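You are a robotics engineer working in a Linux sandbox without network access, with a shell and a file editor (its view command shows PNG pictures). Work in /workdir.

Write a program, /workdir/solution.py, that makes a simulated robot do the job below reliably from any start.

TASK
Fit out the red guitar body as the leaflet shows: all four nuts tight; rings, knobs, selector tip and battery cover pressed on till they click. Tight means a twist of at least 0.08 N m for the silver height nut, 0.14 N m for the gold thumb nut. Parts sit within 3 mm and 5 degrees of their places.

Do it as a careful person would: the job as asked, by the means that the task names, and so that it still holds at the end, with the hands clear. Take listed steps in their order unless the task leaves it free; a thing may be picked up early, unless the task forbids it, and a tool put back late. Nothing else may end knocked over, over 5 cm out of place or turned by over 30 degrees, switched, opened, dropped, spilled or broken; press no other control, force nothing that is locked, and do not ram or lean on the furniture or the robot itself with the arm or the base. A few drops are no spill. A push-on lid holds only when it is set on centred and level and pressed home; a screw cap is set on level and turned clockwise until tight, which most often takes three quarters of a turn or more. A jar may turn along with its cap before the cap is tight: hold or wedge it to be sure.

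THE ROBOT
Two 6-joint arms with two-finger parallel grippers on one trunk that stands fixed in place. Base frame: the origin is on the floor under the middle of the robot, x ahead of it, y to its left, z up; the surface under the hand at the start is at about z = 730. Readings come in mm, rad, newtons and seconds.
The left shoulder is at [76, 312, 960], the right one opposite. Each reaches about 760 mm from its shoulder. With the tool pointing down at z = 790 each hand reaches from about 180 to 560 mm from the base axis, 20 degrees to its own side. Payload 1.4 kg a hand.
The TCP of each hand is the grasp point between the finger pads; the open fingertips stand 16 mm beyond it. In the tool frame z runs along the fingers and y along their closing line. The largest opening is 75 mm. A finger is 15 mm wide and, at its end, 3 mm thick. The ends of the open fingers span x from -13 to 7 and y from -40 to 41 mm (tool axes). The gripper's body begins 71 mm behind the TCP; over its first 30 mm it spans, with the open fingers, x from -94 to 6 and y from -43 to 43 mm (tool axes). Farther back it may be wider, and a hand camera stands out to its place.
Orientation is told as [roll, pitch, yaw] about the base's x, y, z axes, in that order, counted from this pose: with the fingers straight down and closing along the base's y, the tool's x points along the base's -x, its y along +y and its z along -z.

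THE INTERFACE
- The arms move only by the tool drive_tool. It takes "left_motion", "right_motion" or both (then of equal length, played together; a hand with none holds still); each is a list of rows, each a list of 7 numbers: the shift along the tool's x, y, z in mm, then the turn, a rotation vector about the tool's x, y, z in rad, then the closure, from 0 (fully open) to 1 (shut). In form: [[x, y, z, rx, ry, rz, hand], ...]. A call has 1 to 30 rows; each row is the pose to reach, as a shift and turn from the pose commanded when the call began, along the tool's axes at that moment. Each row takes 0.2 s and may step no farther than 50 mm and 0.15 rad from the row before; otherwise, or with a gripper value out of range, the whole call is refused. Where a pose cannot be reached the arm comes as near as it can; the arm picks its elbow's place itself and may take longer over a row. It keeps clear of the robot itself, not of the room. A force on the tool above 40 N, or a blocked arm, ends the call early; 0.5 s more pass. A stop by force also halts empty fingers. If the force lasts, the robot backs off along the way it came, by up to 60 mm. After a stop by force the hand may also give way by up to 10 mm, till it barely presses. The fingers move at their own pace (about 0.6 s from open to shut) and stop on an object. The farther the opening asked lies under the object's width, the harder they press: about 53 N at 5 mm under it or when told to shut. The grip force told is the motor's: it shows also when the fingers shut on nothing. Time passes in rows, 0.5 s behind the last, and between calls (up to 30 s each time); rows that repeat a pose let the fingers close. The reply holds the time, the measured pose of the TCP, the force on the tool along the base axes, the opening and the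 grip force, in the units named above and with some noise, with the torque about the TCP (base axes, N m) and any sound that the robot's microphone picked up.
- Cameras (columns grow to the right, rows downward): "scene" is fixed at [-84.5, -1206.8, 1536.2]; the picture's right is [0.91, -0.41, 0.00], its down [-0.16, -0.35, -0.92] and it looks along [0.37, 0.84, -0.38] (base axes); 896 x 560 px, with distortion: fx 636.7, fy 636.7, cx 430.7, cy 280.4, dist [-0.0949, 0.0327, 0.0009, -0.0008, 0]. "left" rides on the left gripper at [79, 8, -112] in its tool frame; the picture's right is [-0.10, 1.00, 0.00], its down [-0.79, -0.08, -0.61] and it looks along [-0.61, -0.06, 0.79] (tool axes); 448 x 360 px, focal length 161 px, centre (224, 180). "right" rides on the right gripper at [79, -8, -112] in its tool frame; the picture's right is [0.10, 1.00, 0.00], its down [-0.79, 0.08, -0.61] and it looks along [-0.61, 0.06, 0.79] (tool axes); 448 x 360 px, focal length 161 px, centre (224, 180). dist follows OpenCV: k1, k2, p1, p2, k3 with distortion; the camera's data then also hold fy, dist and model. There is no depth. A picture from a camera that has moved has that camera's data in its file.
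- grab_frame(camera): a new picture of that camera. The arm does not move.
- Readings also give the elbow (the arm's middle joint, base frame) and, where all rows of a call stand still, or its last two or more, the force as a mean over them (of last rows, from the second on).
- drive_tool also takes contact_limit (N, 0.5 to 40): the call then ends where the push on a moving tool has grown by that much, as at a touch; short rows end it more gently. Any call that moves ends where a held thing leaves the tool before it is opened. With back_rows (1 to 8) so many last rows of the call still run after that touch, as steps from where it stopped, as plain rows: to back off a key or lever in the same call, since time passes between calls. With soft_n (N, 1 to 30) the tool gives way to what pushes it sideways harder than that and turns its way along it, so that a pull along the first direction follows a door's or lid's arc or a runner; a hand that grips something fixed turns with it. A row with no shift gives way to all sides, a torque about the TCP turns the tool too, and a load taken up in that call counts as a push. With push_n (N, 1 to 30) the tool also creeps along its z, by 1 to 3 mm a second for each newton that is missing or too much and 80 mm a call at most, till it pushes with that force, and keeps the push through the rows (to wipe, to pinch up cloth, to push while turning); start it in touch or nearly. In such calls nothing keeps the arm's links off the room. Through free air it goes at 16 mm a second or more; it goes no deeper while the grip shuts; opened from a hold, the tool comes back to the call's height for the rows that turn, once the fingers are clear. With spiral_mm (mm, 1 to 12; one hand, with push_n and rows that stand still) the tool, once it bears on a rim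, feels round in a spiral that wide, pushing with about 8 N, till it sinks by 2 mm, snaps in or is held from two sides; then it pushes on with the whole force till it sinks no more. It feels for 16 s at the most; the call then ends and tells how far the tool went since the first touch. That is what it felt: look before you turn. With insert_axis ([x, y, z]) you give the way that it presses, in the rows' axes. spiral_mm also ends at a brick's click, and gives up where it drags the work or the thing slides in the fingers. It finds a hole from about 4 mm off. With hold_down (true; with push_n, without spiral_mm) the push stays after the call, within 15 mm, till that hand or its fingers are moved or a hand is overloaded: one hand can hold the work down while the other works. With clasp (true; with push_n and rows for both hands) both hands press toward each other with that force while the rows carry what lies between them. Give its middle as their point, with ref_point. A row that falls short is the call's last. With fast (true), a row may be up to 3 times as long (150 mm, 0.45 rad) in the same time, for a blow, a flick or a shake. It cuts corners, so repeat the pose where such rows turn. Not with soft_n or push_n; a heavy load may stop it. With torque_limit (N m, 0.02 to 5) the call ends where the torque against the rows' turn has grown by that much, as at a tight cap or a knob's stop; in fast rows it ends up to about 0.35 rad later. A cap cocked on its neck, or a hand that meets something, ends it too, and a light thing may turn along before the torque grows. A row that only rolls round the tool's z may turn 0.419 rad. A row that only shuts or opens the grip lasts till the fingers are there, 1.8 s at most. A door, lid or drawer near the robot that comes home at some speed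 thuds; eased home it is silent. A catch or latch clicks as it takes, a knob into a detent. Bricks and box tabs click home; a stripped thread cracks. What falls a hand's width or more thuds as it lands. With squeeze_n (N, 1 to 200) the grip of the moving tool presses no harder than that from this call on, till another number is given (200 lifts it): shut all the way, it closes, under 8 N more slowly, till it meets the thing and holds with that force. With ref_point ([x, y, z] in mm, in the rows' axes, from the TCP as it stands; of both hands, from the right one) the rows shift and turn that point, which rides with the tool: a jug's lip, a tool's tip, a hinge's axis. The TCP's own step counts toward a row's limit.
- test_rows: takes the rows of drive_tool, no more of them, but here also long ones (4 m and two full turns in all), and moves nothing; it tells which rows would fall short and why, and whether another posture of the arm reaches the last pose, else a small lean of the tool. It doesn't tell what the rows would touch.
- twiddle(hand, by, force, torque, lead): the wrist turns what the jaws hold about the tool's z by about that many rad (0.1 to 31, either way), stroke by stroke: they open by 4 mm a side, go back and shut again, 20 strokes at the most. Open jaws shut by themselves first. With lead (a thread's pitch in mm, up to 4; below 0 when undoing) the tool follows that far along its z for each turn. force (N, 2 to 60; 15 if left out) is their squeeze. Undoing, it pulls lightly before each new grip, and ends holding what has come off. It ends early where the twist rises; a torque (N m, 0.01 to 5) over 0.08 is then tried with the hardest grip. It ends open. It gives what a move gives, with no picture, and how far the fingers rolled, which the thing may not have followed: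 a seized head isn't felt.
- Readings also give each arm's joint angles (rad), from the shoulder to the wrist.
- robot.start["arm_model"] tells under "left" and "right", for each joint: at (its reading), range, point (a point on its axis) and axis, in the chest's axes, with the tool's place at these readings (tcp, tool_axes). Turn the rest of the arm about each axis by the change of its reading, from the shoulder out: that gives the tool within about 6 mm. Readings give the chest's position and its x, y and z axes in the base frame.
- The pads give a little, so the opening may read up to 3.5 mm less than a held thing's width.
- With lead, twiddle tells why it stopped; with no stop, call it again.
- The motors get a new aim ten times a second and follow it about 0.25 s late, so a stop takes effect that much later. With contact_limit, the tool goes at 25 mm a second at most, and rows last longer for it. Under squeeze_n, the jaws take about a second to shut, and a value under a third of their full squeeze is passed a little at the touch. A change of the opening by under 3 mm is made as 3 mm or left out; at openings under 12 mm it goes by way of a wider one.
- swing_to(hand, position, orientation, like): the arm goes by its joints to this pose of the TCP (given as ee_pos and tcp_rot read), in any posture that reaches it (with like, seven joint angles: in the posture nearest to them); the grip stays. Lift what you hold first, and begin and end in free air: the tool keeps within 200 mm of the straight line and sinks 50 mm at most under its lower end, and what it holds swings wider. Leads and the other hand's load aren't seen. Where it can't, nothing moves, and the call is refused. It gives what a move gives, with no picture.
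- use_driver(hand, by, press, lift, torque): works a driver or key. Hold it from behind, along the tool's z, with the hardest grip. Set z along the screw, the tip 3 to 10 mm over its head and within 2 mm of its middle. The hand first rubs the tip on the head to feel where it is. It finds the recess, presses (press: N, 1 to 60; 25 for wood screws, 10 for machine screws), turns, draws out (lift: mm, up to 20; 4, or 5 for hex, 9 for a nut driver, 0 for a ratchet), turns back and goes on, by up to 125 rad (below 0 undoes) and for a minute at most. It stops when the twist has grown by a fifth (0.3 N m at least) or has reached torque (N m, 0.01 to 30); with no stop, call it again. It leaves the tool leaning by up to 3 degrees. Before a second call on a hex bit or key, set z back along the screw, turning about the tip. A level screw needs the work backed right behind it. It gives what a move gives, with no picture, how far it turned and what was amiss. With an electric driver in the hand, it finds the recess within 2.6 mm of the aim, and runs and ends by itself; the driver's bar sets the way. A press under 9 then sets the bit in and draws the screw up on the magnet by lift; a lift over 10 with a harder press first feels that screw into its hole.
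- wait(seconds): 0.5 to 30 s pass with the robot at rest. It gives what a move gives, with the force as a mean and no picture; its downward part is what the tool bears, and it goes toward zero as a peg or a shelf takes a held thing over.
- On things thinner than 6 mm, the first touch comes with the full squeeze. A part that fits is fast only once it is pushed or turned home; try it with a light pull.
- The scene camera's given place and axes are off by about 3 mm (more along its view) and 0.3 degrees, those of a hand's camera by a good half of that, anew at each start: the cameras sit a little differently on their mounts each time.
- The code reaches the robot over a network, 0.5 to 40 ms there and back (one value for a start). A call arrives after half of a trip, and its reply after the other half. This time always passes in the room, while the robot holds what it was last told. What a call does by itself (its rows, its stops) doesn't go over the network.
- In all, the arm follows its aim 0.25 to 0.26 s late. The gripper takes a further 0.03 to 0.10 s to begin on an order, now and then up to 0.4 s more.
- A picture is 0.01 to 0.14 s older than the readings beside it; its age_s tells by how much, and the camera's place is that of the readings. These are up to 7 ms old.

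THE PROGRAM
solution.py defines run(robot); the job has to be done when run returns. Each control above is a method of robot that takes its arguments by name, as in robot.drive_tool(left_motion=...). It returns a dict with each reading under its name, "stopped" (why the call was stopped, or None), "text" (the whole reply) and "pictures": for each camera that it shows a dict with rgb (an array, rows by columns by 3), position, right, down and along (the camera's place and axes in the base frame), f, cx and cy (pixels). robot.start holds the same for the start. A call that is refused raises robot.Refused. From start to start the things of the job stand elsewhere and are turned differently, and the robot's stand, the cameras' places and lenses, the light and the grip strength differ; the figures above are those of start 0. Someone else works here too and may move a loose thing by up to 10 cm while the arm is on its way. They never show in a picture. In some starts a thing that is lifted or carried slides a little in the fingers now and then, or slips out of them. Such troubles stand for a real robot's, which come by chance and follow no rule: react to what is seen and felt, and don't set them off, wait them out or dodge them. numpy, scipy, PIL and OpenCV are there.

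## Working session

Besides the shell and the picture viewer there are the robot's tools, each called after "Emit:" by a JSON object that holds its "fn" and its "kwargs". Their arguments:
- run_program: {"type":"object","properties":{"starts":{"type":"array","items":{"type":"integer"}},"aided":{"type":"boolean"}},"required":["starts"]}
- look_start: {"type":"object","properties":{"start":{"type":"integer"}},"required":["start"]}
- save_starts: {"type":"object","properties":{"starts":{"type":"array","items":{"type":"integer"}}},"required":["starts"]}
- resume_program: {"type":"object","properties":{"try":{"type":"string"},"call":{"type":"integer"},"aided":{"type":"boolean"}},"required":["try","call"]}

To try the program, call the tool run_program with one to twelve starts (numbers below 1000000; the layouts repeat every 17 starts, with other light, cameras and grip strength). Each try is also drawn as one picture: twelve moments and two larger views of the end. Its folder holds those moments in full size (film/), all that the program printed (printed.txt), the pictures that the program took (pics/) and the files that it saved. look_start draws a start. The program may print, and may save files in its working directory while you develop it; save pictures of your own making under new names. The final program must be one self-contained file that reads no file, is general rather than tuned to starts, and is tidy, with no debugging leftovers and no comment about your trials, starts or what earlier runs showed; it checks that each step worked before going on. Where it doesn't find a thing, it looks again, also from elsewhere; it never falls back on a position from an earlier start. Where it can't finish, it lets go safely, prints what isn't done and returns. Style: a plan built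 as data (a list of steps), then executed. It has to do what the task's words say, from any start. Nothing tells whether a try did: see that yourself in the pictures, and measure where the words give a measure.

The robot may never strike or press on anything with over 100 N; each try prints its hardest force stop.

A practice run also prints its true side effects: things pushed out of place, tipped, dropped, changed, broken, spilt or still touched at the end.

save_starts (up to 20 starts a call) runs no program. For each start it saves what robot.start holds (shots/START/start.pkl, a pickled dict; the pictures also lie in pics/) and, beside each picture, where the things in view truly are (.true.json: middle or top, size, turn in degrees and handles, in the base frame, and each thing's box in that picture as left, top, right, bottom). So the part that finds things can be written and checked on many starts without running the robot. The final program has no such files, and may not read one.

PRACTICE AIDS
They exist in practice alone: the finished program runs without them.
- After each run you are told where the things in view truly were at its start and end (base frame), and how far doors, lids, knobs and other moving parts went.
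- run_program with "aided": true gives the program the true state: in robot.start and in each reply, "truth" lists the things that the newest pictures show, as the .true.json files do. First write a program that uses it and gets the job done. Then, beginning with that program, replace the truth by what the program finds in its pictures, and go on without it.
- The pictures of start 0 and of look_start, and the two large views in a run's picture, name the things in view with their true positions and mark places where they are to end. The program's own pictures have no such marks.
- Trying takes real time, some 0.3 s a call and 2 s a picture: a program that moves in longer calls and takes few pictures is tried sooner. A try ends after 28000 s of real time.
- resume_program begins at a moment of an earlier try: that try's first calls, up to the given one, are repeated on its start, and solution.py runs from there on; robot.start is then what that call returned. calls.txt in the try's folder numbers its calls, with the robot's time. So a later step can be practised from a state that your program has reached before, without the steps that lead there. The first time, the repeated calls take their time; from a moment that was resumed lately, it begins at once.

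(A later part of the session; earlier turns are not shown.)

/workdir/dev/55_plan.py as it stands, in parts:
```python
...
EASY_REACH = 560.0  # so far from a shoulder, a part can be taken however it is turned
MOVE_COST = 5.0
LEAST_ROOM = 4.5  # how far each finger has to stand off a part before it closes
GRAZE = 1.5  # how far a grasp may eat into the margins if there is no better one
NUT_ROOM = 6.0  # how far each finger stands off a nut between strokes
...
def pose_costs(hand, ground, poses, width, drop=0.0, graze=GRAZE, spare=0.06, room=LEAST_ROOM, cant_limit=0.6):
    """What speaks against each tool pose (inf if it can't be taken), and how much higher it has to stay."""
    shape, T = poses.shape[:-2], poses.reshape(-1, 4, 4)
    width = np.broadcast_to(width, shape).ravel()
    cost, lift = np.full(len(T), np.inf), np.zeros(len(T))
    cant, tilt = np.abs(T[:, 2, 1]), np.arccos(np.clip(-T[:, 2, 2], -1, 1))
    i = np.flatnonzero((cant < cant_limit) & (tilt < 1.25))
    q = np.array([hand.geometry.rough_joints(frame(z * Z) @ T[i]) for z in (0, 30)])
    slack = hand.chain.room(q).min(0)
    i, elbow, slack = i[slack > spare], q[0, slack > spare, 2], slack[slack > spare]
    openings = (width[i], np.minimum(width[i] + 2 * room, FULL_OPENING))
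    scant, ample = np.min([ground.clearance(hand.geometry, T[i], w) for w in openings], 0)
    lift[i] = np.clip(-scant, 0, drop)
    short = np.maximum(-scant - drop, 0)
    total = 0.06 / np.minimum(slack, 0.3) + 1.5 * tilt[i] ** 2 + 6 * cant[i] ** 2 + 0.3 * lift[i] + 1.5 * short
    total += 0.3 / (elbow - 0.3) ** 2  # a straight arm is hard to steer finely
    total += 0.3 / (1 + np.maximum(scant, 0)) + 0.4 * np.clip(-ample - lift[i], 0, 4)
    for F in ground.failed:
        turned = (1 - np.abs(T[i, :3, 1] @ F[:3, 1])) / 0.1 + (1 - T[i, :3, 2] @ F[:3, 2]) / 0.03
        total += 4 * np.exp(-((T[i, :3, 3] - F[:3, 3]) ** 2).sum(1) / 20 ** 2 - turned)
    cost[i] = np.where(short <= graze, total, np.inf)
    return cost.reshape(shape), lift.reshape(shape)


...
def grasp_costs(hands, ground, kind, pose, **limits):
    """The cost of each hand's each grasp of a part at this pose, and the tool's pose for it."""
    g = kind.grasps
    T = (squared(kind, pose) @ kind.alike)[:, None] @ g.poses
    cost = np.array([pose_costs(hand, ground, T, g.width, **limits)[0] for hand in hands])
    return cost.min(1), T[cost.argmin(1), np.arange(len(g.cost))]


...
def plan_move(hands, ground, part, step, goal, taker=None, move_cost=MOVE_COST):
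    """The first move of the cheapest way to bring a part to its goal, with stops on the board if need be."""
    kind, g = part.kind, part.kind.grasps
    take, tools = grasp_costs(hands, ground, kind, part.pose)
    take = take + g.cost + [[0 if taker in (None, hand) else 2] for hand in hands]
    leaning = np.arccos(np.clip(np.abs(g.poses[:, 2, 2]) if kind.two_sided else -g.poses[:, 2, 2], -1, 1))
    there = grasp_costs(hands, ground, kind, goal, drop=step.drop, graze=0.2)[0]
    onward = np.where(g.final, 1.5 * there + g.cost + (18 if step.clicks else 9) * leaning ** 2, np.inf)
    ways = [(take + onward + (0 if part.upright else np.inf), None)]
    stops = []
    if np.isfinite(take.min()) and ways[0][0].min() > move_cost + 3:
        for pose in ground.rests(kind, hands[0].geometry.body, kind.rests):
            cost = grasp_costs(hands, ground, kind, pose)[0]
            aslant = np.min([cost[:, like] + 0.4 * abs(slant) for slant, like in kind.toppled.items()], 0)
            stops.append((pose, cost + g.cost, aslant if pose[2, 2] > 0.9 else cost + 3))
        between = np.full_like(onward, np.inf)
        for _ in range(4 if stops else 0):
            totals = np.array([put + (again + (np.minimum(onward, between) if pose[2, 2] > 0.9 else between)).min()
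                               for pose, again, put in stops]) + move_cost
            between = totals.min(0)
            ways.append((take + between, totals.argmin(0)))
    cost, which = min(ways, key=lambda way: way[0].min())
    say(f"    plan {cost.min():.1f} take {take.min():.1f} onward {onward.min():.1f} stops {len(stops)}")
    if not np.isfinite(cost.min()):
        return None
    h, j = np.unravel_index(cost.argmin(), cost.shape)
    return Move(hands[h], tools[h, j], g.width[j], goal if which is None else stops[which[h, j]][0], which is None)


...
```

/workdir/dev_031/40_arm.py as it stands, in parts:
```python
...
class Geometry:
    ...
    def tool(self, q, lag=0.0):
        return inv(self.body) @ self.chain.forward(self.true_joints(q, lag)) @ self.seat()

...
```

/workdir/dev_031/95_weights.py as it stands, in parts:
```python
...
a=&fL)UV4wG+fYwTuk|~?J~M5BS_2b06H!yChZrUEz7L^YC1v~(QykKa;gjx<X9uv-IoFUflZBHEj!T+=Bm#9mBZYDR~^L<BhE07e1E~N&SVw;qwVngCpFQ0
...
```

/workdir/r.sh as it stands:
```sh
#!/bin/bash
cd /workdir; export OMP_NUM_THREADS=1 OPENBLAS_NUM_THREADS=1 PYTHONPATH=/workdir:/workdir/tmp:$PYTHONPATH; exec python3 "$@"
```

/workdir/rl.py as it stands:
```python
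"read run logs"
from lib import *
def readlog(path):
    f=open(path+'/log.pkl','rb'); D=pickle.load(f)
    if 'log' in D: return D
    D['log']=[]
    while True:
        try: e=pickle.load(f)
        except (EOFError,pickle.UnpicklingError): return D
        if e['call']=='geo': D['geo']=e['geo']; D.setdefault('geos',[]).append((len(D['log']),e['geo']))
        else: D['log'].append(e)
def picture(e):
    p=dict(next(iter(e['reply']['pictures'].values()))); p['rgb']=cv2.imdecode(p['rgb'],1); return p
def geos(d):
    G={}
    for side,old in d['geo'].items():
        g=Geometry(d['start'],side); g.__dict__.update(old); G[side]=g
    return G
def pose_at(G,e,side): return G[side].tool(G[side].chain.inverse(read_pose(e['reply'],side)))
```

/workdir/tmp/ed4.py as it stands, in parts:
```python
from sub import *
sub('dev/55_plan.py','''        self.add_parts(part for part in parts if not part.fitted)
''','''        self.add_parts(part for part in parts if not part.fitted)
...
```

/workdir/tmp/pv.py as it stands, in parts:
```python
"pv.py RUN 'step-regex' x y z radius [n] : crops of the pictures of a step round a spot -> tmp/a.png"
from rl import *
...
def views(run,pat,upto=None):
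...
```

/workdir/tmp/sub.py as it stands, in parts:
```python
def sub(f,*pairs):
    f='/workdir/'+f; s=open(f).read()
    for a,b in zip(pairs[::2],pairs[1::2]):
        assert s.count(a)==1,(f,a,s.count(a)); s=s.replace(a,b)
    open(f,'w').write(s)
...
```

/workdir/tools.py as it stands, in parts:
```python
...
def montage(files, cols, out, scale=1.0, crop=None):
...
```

```bash
cd /workdir; cat > tmp/ed6.py <<'EOF'
from sub import *
sub('dev/55_plan.py','''0.3 * lift[i] + 1.5 * short
''','''0.3 * lift[i] + 1.5 * short
    total += 5 * np.maximum(short - GRAZE, 0)
''','''    take, tools = grasp_costs(hands, ground, kind, part.pose)
    take = take + g.cost + [[0 if taker in (None, hand) else 2] for hand in hands]
''','''    take, tools = grasp_costs(hands, ground, kind, part.pose, graze=2 * GRAZE)
    take = np.where(take < HOPELESS, take + g.cost, np.inf) + [[0 if taker in (None, hand) else 2] for hand in hands]
''','''MOVE_COST = 5.0
''','''MOVE_COST = 5.0
HOPELESS = 18.0  # a grasp that costs more is not tried
''')
EOF
./r.sh tmp/ed6.py; grep -n "" runs/031_start143/say.txt | awk -F: '/^[0-9]+:knob/{c++} c==1' | grep -v "press\|eased" | head -64 | cut -c1-150
```

```text
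574:knob t 3303 call 1462 real 1977 cpu 222
575:  seen [1.59] [0.81] [338.1 -31.4 -27.5] T0 err [-0.3  0.7  0.5] trueT 0
576:    plan 9.9 take 1.5 onward 1.5 stops 63
577:  seen [1.45, 1.42] [0.81, 0.87] [338.8 -31.6 -27.5] T0 err [0.4 0.5 0.5] trueT 0
578:  right tilt 7 final False opening 39 miss [-0.5  0.7 -1.2]
579:  width 18.9 of 21.0
580:    load 0.82 found 67/67 value 1.07 gain -0.00 moved 0.3 err [-0.2 -0.6  0.6] trueT 1
581:  put at [  18. -150.  -36.] tilt 8 slant 0 lift 0.0 miss [-0.6 -0.2  0.2]
582:  seen [1.55] [0.82] [  15.  -150.7  -27.5] T0 err [-2.4 -0.6  0.5] trueT 0
583:    plan 4.8 take 1.2 onward 1.5 stops 0
584:  seen [1.6] [0.82] [  17.1 -150.3  -27.5] T0 err [-0.2 -0.2  0.5] trueT 0
585:    plan 2.9 take 1.4 onward 1.5 stops 0
586:  seen [1.49, 1.32] [0.82, 0.85] [  17.  -150.8  -27.5] T0 err [-0.3 -0.7  0.5] trueT 0
587:  left tilt 0 final True opening 39 miss [0.3 1.7 0.8]
588:  width 19.0 of 21.0
589:    load 0.84 found 73/73 value 0.91 gain -0.00 moved 0.3 err [-0.2 -0.5  0.2] trueT 1
590:  fitting at tilt 0 lift 0.0
591:    load 0.80 found 70/64 value 0.82 gain 0.02 moved 0.1 err [-0.8 -2.4  0.8] trueT 0
592:    base 0.66 [-91.8 -82.4   1.5]
593:    load 0.76 found 66/61 value 0.54 gain 0.03 moved 0.1 err [-1.  -1.9  1.2] trueT 1
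594:    base 0.63 [-91.5 -82.4   1.9]
595:  dab 0 aim [0. 0.] top 12.0 landed [ 2.7  1.8 19.4] now [ 3.   1.7 19.3]
596:    load 0.76 found 66/62 value 0.60 gain 0.02 moved 0.1 err [-0.9 -2.6  1. ] trueT 1
597:    base 0.64 [-91.7 -82.4   1.9]
598:  dab 1 aim [0. 0.] top 14.0 landed [ 0.4  0.9 19. ] now [ 0.5  0.9 18.9]
599:    load 0.75 found 66/61 value 0.62 gain 0.04 moved 0.1 err [-1.3 -2.1  0.6] trueT 1
600:    base 0.64 [-91.7 -82.3   2. ]
601:  dab 2 aim [ 0.  -0.5] top 16.0 landed [ 0.1 -0.2 19.4] now [ 0.5 -0.4 19.3]
602:    load 0.71 found 63/60 value 0.60 gain 0.02 moved 0.3 err [-1.4 -3.2  0.5] trueT 1
603:    base 0.62 [-91.7 -82.3   2. ]
604:  dab 3 aim [-1.   0.5] top 18.0 landed [-0.8  0.7 19.4] now [-0.4  0.6 19.4]
605:    load 0.70 found 63/59 value 0.59 gain -0.03 moved 0.3 err [-1.2 -3.2  1.8] trueT 1
606:    base 0.62 [-91.6 -82.2   1.9]
607:  dab 4 aim [ 0.8 -1. ] top 19.4 landed [ 0.  -1.  19.6] now [ 0.5 -1.2 19.6]
608:    load 0.75 found 66/63 value 0.67 gain -0.01 moved 0.3 err [-1.  -3.2  1.9] trueT 1
609:    base 0.63 [-91.9 -82.5   1.6]
610:  dab 5 aim [ 1.5 -1. ] top 19.6 landed [ 1.3 -3.1 15. ] now [ 0.1 -5.6 11.6]
616:    load 0.82 found 73/72 value 0.88 gain 0.00 moved 0.3 err [ 0.  -2.8  0. ] trueT 5
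617:    base 0.66 [-91.9 -82.4   2. ]
618:  dab 6 aim [ 1.5 -0.8] top 19.6 landed [ 0.8 -2.8 12.9] now [ 0.8 -2.8 12.9]
624:    load 0.82 found 72/65 value 0.77 gain 0.00 moved 0.2 err [-0.6 -1.8  0.5] trueT 2
625:    base 0.67 [-92.6 -82.1   2.7]
626:  dab 7 aim [ 1.5 -0.8] top 19.6 landed [ 1.  -3.1 15.8] now [ 0.3 -4.7 12.4]
632:    load 0.83 found 73/67 value 0.70 gain 0.01 moved 0.1 err [-0.2 -2.4  0.9] trueT 1
633:    base 0.70 [-92.6 -82.1   2.7]
634:  dab 8 aim [ 1.5 -0.8] top 19.6 landed [ 0.5 -1.2 15.6] now [-0.7 -3.  12.5]
640:    load 0.81 found 70/68 value 0.75 gain 0.01 moved 0.1 err [-0.  -2.   0.2] trueT 2
641:    base 0.72 [-92.5 -82.1   2.6]
642:  dab 9 aim [-1.5  0.8] top 19.6 landed [-1.7 -1.1 14.8] now [-2.  -2.1 12.7]
648:  TROUBLE the knob did not go in | 
649:    load 0.82 found 70/70 value 0.87 gain 0.01 moved 0.1 err [-1.7 -0.1  0.1] trueT 1
650:  put at [-186. -144.  -36.] tilt 1 slant 0 lift 0.0 miss [-0.3 -0.   0.2]
651:  seen [1.56] [0.85] [-187.4 -144.4  -27.5] T0 err [-1.7 -0.3  0.5] trueT 0
652:    plan 3.1 take 1.1 onward 2.0 stops 0
653:  seen [1.24, 1.17] [0.83, 0.81] [-186.  -144.7  -27.5] T0 err [-0.3 -0.6  0.5] trueT 0
654:  left tilt 0 final True opening 39 miss [-0.  -0.   0.5]
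655:  width 19.7 of 21.0
656:    load 0.75 found 67/63 value 0.67 gain 0.05 moved 0.5 err [-0.2 -0.1 -0.1] trueT 0
657:  fitting at tilt 1 lift 0.0
658:    load 0.76 found 68/66 value 0.39 gain 0.03 moved 0.1 err [ 0.2 -3.1  0.3] trueT 1
659:    base 0.67 [-92.  -82.1   2.5]
660:    load 0.78 found 69/69 value 0.59 gain 0.04 moved 0.0 err [ 0.5 -2.4 -0.1] trueT 1
661:    base 0.71 [-92.  -82.2   2.4]
662:  dab 0 aim [0. 0.] top 12.0 landed [-0.1 -0.4 10.7] now [ 0.  -2.1  0.5]
```

```bash
cd /workdir; cat tmp/calls.py | head -20; cat > tmp/i1.py <<'EOF'
from pv import *
V=[v for v in views('031_start143','knob') if 1490<v.n<1560]; ims=[]
for v in V[:40]:
    if np.linalg.norm(v.tool[:2,3]-[-66,-83])<20 and len(ims)<6:
        im=cv2.resize(v.rgb[::-1,::-1,::-1],None,fx=1.1,fy=1.1,interpolation=cv2.INTER_CUBIC); cv2.putText(im,str(v.n),(2,12),0,.45,(0,255,255),1); ims.append(im); print(v.n,v.tool[:3].round(2).tolist(),v.q)
montage(ims,3,'tmp/a.png')
EOF
./r.sh tmp/i1.py
```

```text
"calls.py RUN a b [names]: calls with tool pose in the guitar frame"
from rl import *
d=readlog('/workdir/runs/'+sys.argv[1]); a,b=int(sys.argv[2]),int(sys.argv[3]); G=geos(d); n=0
for at,e in enumerate(d['log']):
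    if e['call']!='note': n=e['n']
    if not a<=n<=b: continue
    if e.get('tag')=='say' and not e['text'].startswith(('    load','    base')): print('      ',e['text'][:110])
    if e['call']=='note': continue
    r=e['reply']
    if e['call']=='grab_frame':
        print(n,'pic',*['%s %s y%d T%s'%(t['name'][-8:],[int(x) for x in t['centre']],t['yaw'],t.get('tilt')) for t in r.get('truth') or [] if any(k in t['name'] for k in sys.argv[4:])]); continue
    s=e['args'].get('hand') or ('left' if 'left_motion' in e['args'] else 'right'); g=G[s]; g.__dict__.update(next((x for x in d['geos'] if x[0]>at),d['geos'][-1])[1][s])
    T=g.tool(g.chain.inverse(read_pose(r,s)))
    print(n,e['call'][:5],s[0],len(e['args'].get(s+'_motion',[])),T[:3,3].round(1),'tilt %.0f'%np.degrees(angle(T[:3,2],-Z)),'F',r[s+'_ft_force'],'w',r[s+'_width'],r['stopped'] or '')Traceback (most recent call last):
  File "/workdir/tmp/i1.py", line 6, in <module>
    montage(ims,3,'tmp/a.png')
    ~~~~~~~^^^^^^^^^^^^^^^^^^^
  File "/workdir/tools.py", line 9, in montage
    h=max(i.shape[0] for i in ims); w=max(i.shape[1] for i in ims)
ValueError: max() iterable argument is empty
```

View /workdir/tmp/a.png

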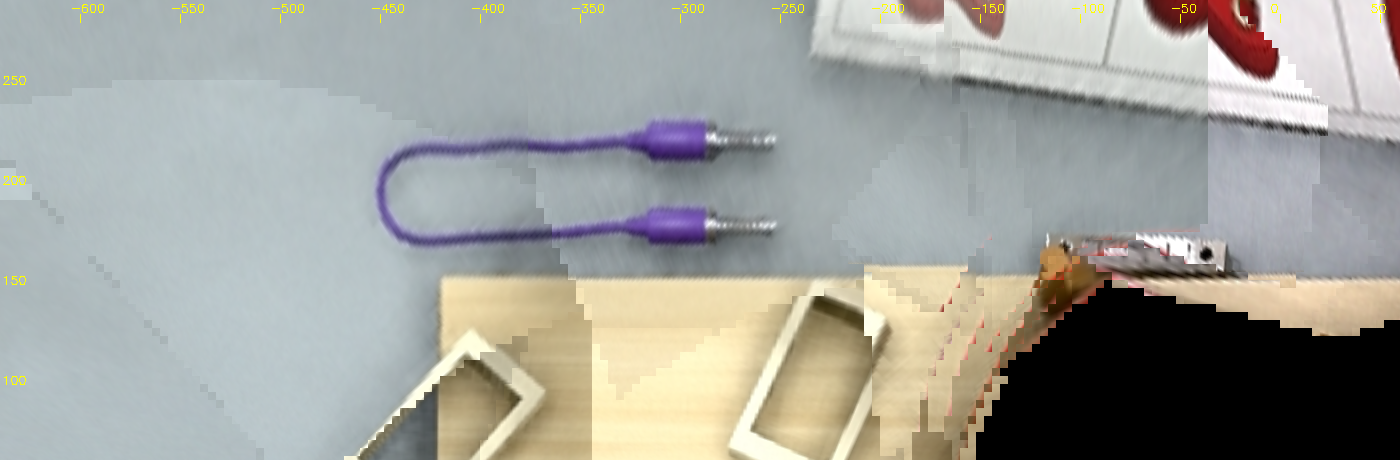

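```bash
cd /workdir; ./r.sh tmp/calls.py 031_start143 1494 1540 knob | cut -c1-150 | head -64
```

```text
1494 drive l 19 [  18.5 -149.4  -15.9] tilt 0 F [3.1, -3.5, -0.6] w 38.7 
1495 drive l 10 [  18.3 -149.5  -16.2] tilt 0 F [1.6, -1.4, -1.0] w 38.7 
         left tilt 0 final True opening 39 miss [0.3 1.7 0.8]
1496 drive l 1 [  18.5 -149.7  -16.2] tilt 0 F [0.0, -1.4, 0.2] w 19.0 
         width 19.0 of 21.0
1497 drive l 7 [  19.1 -148.2   23.1] tilt 1 F [0.1, 0.9, -2.9] w 18.9 
1498 pic rol knob [418, -26, 789] y103 T1
         fitting at tilt 0 lift 0.0
1499 drive l 10 [-120.2  -81.1   66.9] tilt 0 F [1.7, -0.5, 0.4] w 18.9 
1500 swing l 0 [-120.7  -81.    66.9] tilt 0 F [-0.1, -0.8, 0.3] w 18.9 
1501 pic rol knob [486, 115, 834] y115 T0
1502 drive l 15 [-117.9  -80.4   49.5] tilt 1 F [-3.1, 0.9, -1.3] w 18.9 
1503 pic rol knob [486, 111, 816] y114 T1
1504 drive l 14 [-116.3  -77.4   45.3] tilt 1 F [3.6, -2.2, 0.0] w 18.9 
1505 drive l 14 [-116.3  -77.8   45.8] tilt 1 F [3.2, -1.8, -0.4] w 18.9 
1506 drive l 7 [-115.9  -78.9   43.2] tilt 1 F [-7.1, 4.2, 6.0] w 18.9 
1507 drive l 12 [-115.5  -79.1   43.4] tilt 1 F [-4.4, 2.2, 5.6] w 18.9 
         dab 0 aim [0. 0.] top 12.0 landed [ 2.7  1.8 19.4] now [ 3.   1.7 19.3]
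1508 drive l 4 [-116.2  -77.9   51.3] tilt 1 F [0.3, 0.4, -2.0] w 18.9 
1509 pic rol knob [489, 109, 817] y113 T1
1510 drive l 14 [-118.6  -78.    48.2] tilt 1 F [3.5, -1.8, -0.2] w 18.9 
1511 drive l 7 [-118.9  -79.8   43.1] tilt 1 F [-5.7, 3.1, 4.0] w 18.9 
1512 drive l 12 [-118.7  -79.9   43.1] tilt 1 F [-2.6, 0.7, 5.7] w 18.9 
         dab 1 aim [0. 0.] top 14.0 landed [ 0.4  0.9 19. ] now [ 0.5  0.9 18.9]
1513 drive l 5 [-118.4  -78.2   51.6] tilt 1 F [0.1, 1.3, -3.1] w 18.9 
1514 pic rol knob [488, 111, 818] y114 T1
1515 drive l 14 [-117.9  -77.3   50.3] tilt 1 F [-0.5, 0.4, 0.0] w 18.9 
1516 drive l 14 [-117.7  -79.3   50.3] tilt 1 F [3.0, -1.3, -0.3] w 18.9 
1517 drive l 7 [-119.   -80.8   43.3] tilt 1 F [-5.0, 2.9, 4.1] w 18.9 
1518 drive l 12 [-118.6  -81.2   43.2] tilt 1 F [-4.9, 2.8, 4.5] w 18.9 
         dab 2 aim [ 0.  -0.5] top 16.0 landed [ 0.1 -0.2 19.4] now [ 0.5 -0.4 19.3]
1519 drive l 5 [-118.   -79.    54.6] tilt 1 F [0.1, 0.5, -2.8] w 18.9 
1520 pic rol knob [488, 111, 821] y114 T1
1521 drive l 14 [-118.   -77.8   50.6] tilt 1 F [3.7, -0.8, 0.3] w 18.9 
1522 drive l 6 [-119.3  -79.6   43.6] tilt 1 F [-6.7, 2.9, 3.9] w 18.9 
1523 drive l 12 [-118.8  -79.9   43.6] tilt 1 F [-2.2, 1.9, 4.0] w 18.9 
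         dab 3 aim [-1.   0.5] top 18.0 landed [-0.8  0.7 19.4] now [-0.4  0.6 19.4]
1524 drive l 5 [-118.6  -78.8   56.4] tilt 1 F [1.1, 0.4, -2.5] w 18.9 
1525 pic rol knob [488, 112, 822] y114 T1
1526 drive l 14 [-115.1  -79.3   52. ] tilt 1 F [2.6, -1.5, 0.2] w 18.9 
1527 drive l 14 [-116.8  -79.    51.1] tilt 1 F [3.7, -2.3, 0.5] w 18.9 
1528 drive l 6 [-118.2  -81.3   43.4] tilt 1 F [-7.6, 3.7, 2.7] w 18.9 
1529 drive l 12 [-117.7  -81.6   43.2] tilt 2 F [-5.0, 2.4, 4.6] w 18.9 
         dab 4 aim [ 0.8 -1. ] top 19.4 landed [ 0.  -1.  19.6] now [ 0.5 -1.2 19.6]
1530 drive l 5 [-117.2  -80.7   56.2] tilt 1 F [-0.2, 0.6, -3.0] w 18.9 
1531 pic rol knob [486, 111, 822] y114 T1
1532 drive l 14 [-114.9  -79.4   51.9] tilt 1 F [5.1, -3.0, 0.3] w 18.9 
1533 drive l 7 [-117.1  -83.3   38.5] tilt 2 F [-2.9, 0.5, 2.0] w 18.9 
1534 drive l 12 [-118.3  -85.8   34.9] tilt 3 F [-3.7, 1.2, 2.8] w 18.9 
         dab 5 aim [ 1.5 -1. ] top 19.6 landed [ 1.3 -3.1 15. ] now [ 0.1 -5.6 11.6]
1535 drive l 6 [-119.2  -96.2   22.3] tilt 5 F [-0.1, -0.1, 10.1] w 19.0 
           press 14 z 25.1 F [-0.1, -0.1, 10.1] w 19.0 strain [ 0.1  7.7  4.3  0.4 -5.6 -0.1]
1536 drive l 6 [-118.   -96.4   21.3] tilt 5 F [-2.6, 1.6, 13.9] w 19.0 
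           press 20 z 25.0 F [-2.6, 1.6, 13.9] w 19.0 strain [ 0.1 10.8  5.8 -1.4 -7.2 -0.5]
1537 drive l 6 [-118.5  -96.3   20.2] tilt 6 F [-0.1, -1.0, 20.2] w 19.0 
           press 26 z 24.9 F [-0.1, -1.0, 20.2] w 19.0 strain [ 0.1 14.   7.5 -1.7 -9.3 -0.6]
1538 drive l 6 [-119.6  -97.6   18.4] tilt 6 F [-3.1, 1.4, 25.1] w 19.0 
           press 32 z 24.0 F [-3.1, 1.4, 25.1] w 19.0 strain [  0.2  17.3   9.3  -2.3 -11.5  -0.7]
1539 drive l 5 [-120.3  -94.3   24.3] tilt 5 F [-2.2, 0.8, -0.4] w 19.0 
           eased z 24.9 F [-2.2, 0.8, -0.4] w 19.0
1540 drive l 8 [-120.3  -93.7   55.6] tilt 5 F [-0.5, -0.6, -3.0] w 19.0 
```

```bash
cd /workdir; cat > tmp/i1.py <<'EOF'
from pv import *
V=[v for v in views('031_start143','knob') if v.n in (1501,1509,1531,1541)]; ims=[]
for v in V:
    im=cv2.resize(v.rgb[::-1,::-1,::-1],None,fx=1.6,fy=1.6,interpolation=cv2.INTER_CUBIC); cv2.putText(im,str(v.n),(2,12),0,.45,(0,255,255),1); ims.append(im); print(v.n,v.tool[:3].round(2).tolist(),v.q)
montage(ims,2,'tmp/a.png')
EOF
./r.sh tmp/i1.py
```

```text
1501 [[-0.78, 0.63, 0.0, -120.72], [0.63, 0.78, 0.01, -81.03], [0.0, 0.01, -1.0, 66.92]] [ 0.51  0.79  1.27  1.07  1.56 -1.74]
1509 [[-0.75, 0.66, 0.01, -116.23], [0.66, 0.75, -0.0, -77.9], [-0.01, 0.0, -1.0, 51.27]] [ 0.51  0.82  1.26  1.04  1.55 -1.77]
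1531 [[-0.76, 0.65, -0.0, -117.19], [0.65, 0.76, -0.02, -80.7], [-0.01, -0.02, -1.0, 56.21]] [ 0.51  0.83  1.24  1.09  1.56 -1.76]
1541 [[-0.76, 0.65, -0.01, -120.33], [0.65, 0.75, -0.09, -93.71], [-0.05, -0.07, -1.0, 55.63]] [ 0.51  0.84  1.21  1.17  1.53 -1.77]
```

View /workdir/tmp/a.png

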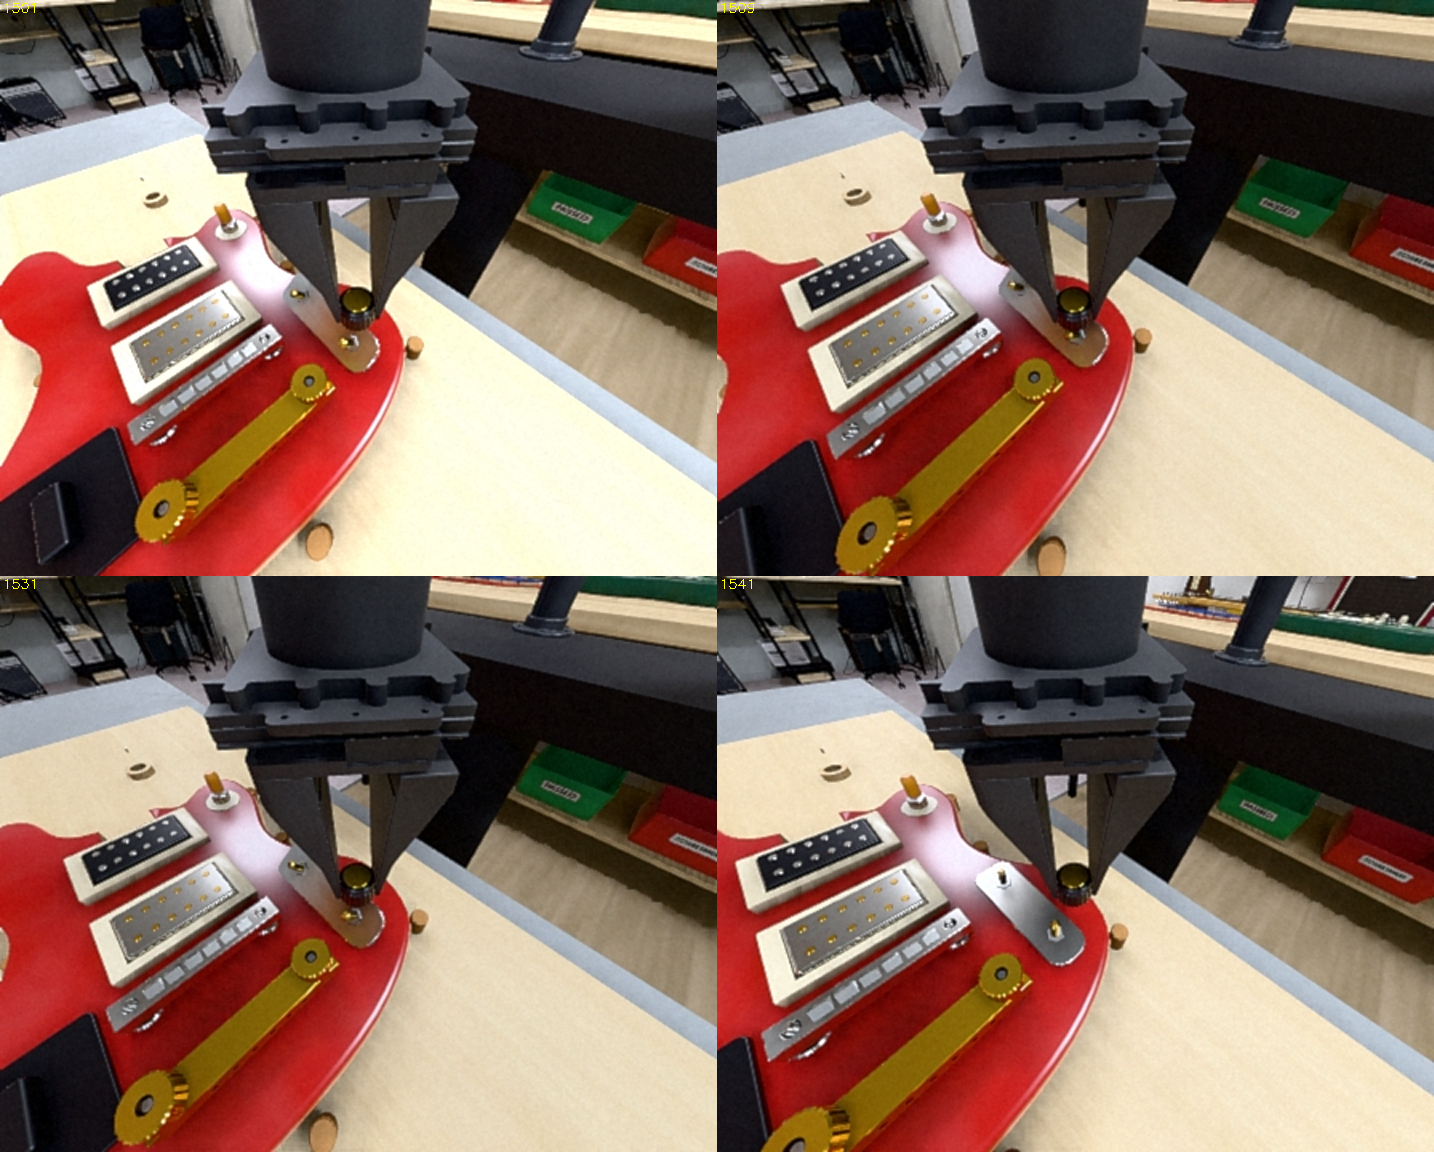

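```bash
cd /workdir && tail -5 tmp/net5.txt && ps aux | grep -E "python" | head -5 && wc -l dev/*.py && cat b.sh r.sh && cat build.py
```

```text
100 9s loss 0.0895 up 0.115 
1000 89s loss 0.2547 up 0.141 
5000 449s loss 0.2613 up 0.114 
agent    14662  0.0  0.0   4320  2640 ?        S    05:20   0:00 grep -E python
   243 dev/10_geom.py
   163 dev/20_shapes.py
   210 dev/25_kinds.py
   148 dev/30_fit.py
   194 dev/40_arm.py
   281 dev/45_hand.py
    73 dev/50_body.py
   250 dev/55_plan.py
   224 dev/60_see.py
   607 dev/70_act.py
    81 dev/80_job.py
   832 dev/95_weights.py
    28 dev/base0.py
    73 dev/base1.py
    25 dev/kin0.py
  3432 total
#!/bin/bash
cd /workdir && python3 build.py exp/rec.py exp/full.py ${1:+exp/$1.py} && python3 -c "exec(open('solution.py').read())"
#!/bin/bash
cd /workdir; export OMP_NUM_THREADS=1 OPENBLAS_NUM_THREADS=1 PYTHONPATH=/workdir:/workdir/tmp:$PYTHONPATH; exec python3 "$@"
import glob,sys
def source(extra=()):
    return ''.join(open(f).read() for f in sorted(glob.glob('/workdir/dev/[0-9][0-9]_*.py'))+list(extra))
if __name__=='__main__':
    open('/workdir/solution.py','w').write(source(sys.argv[1:]))
```

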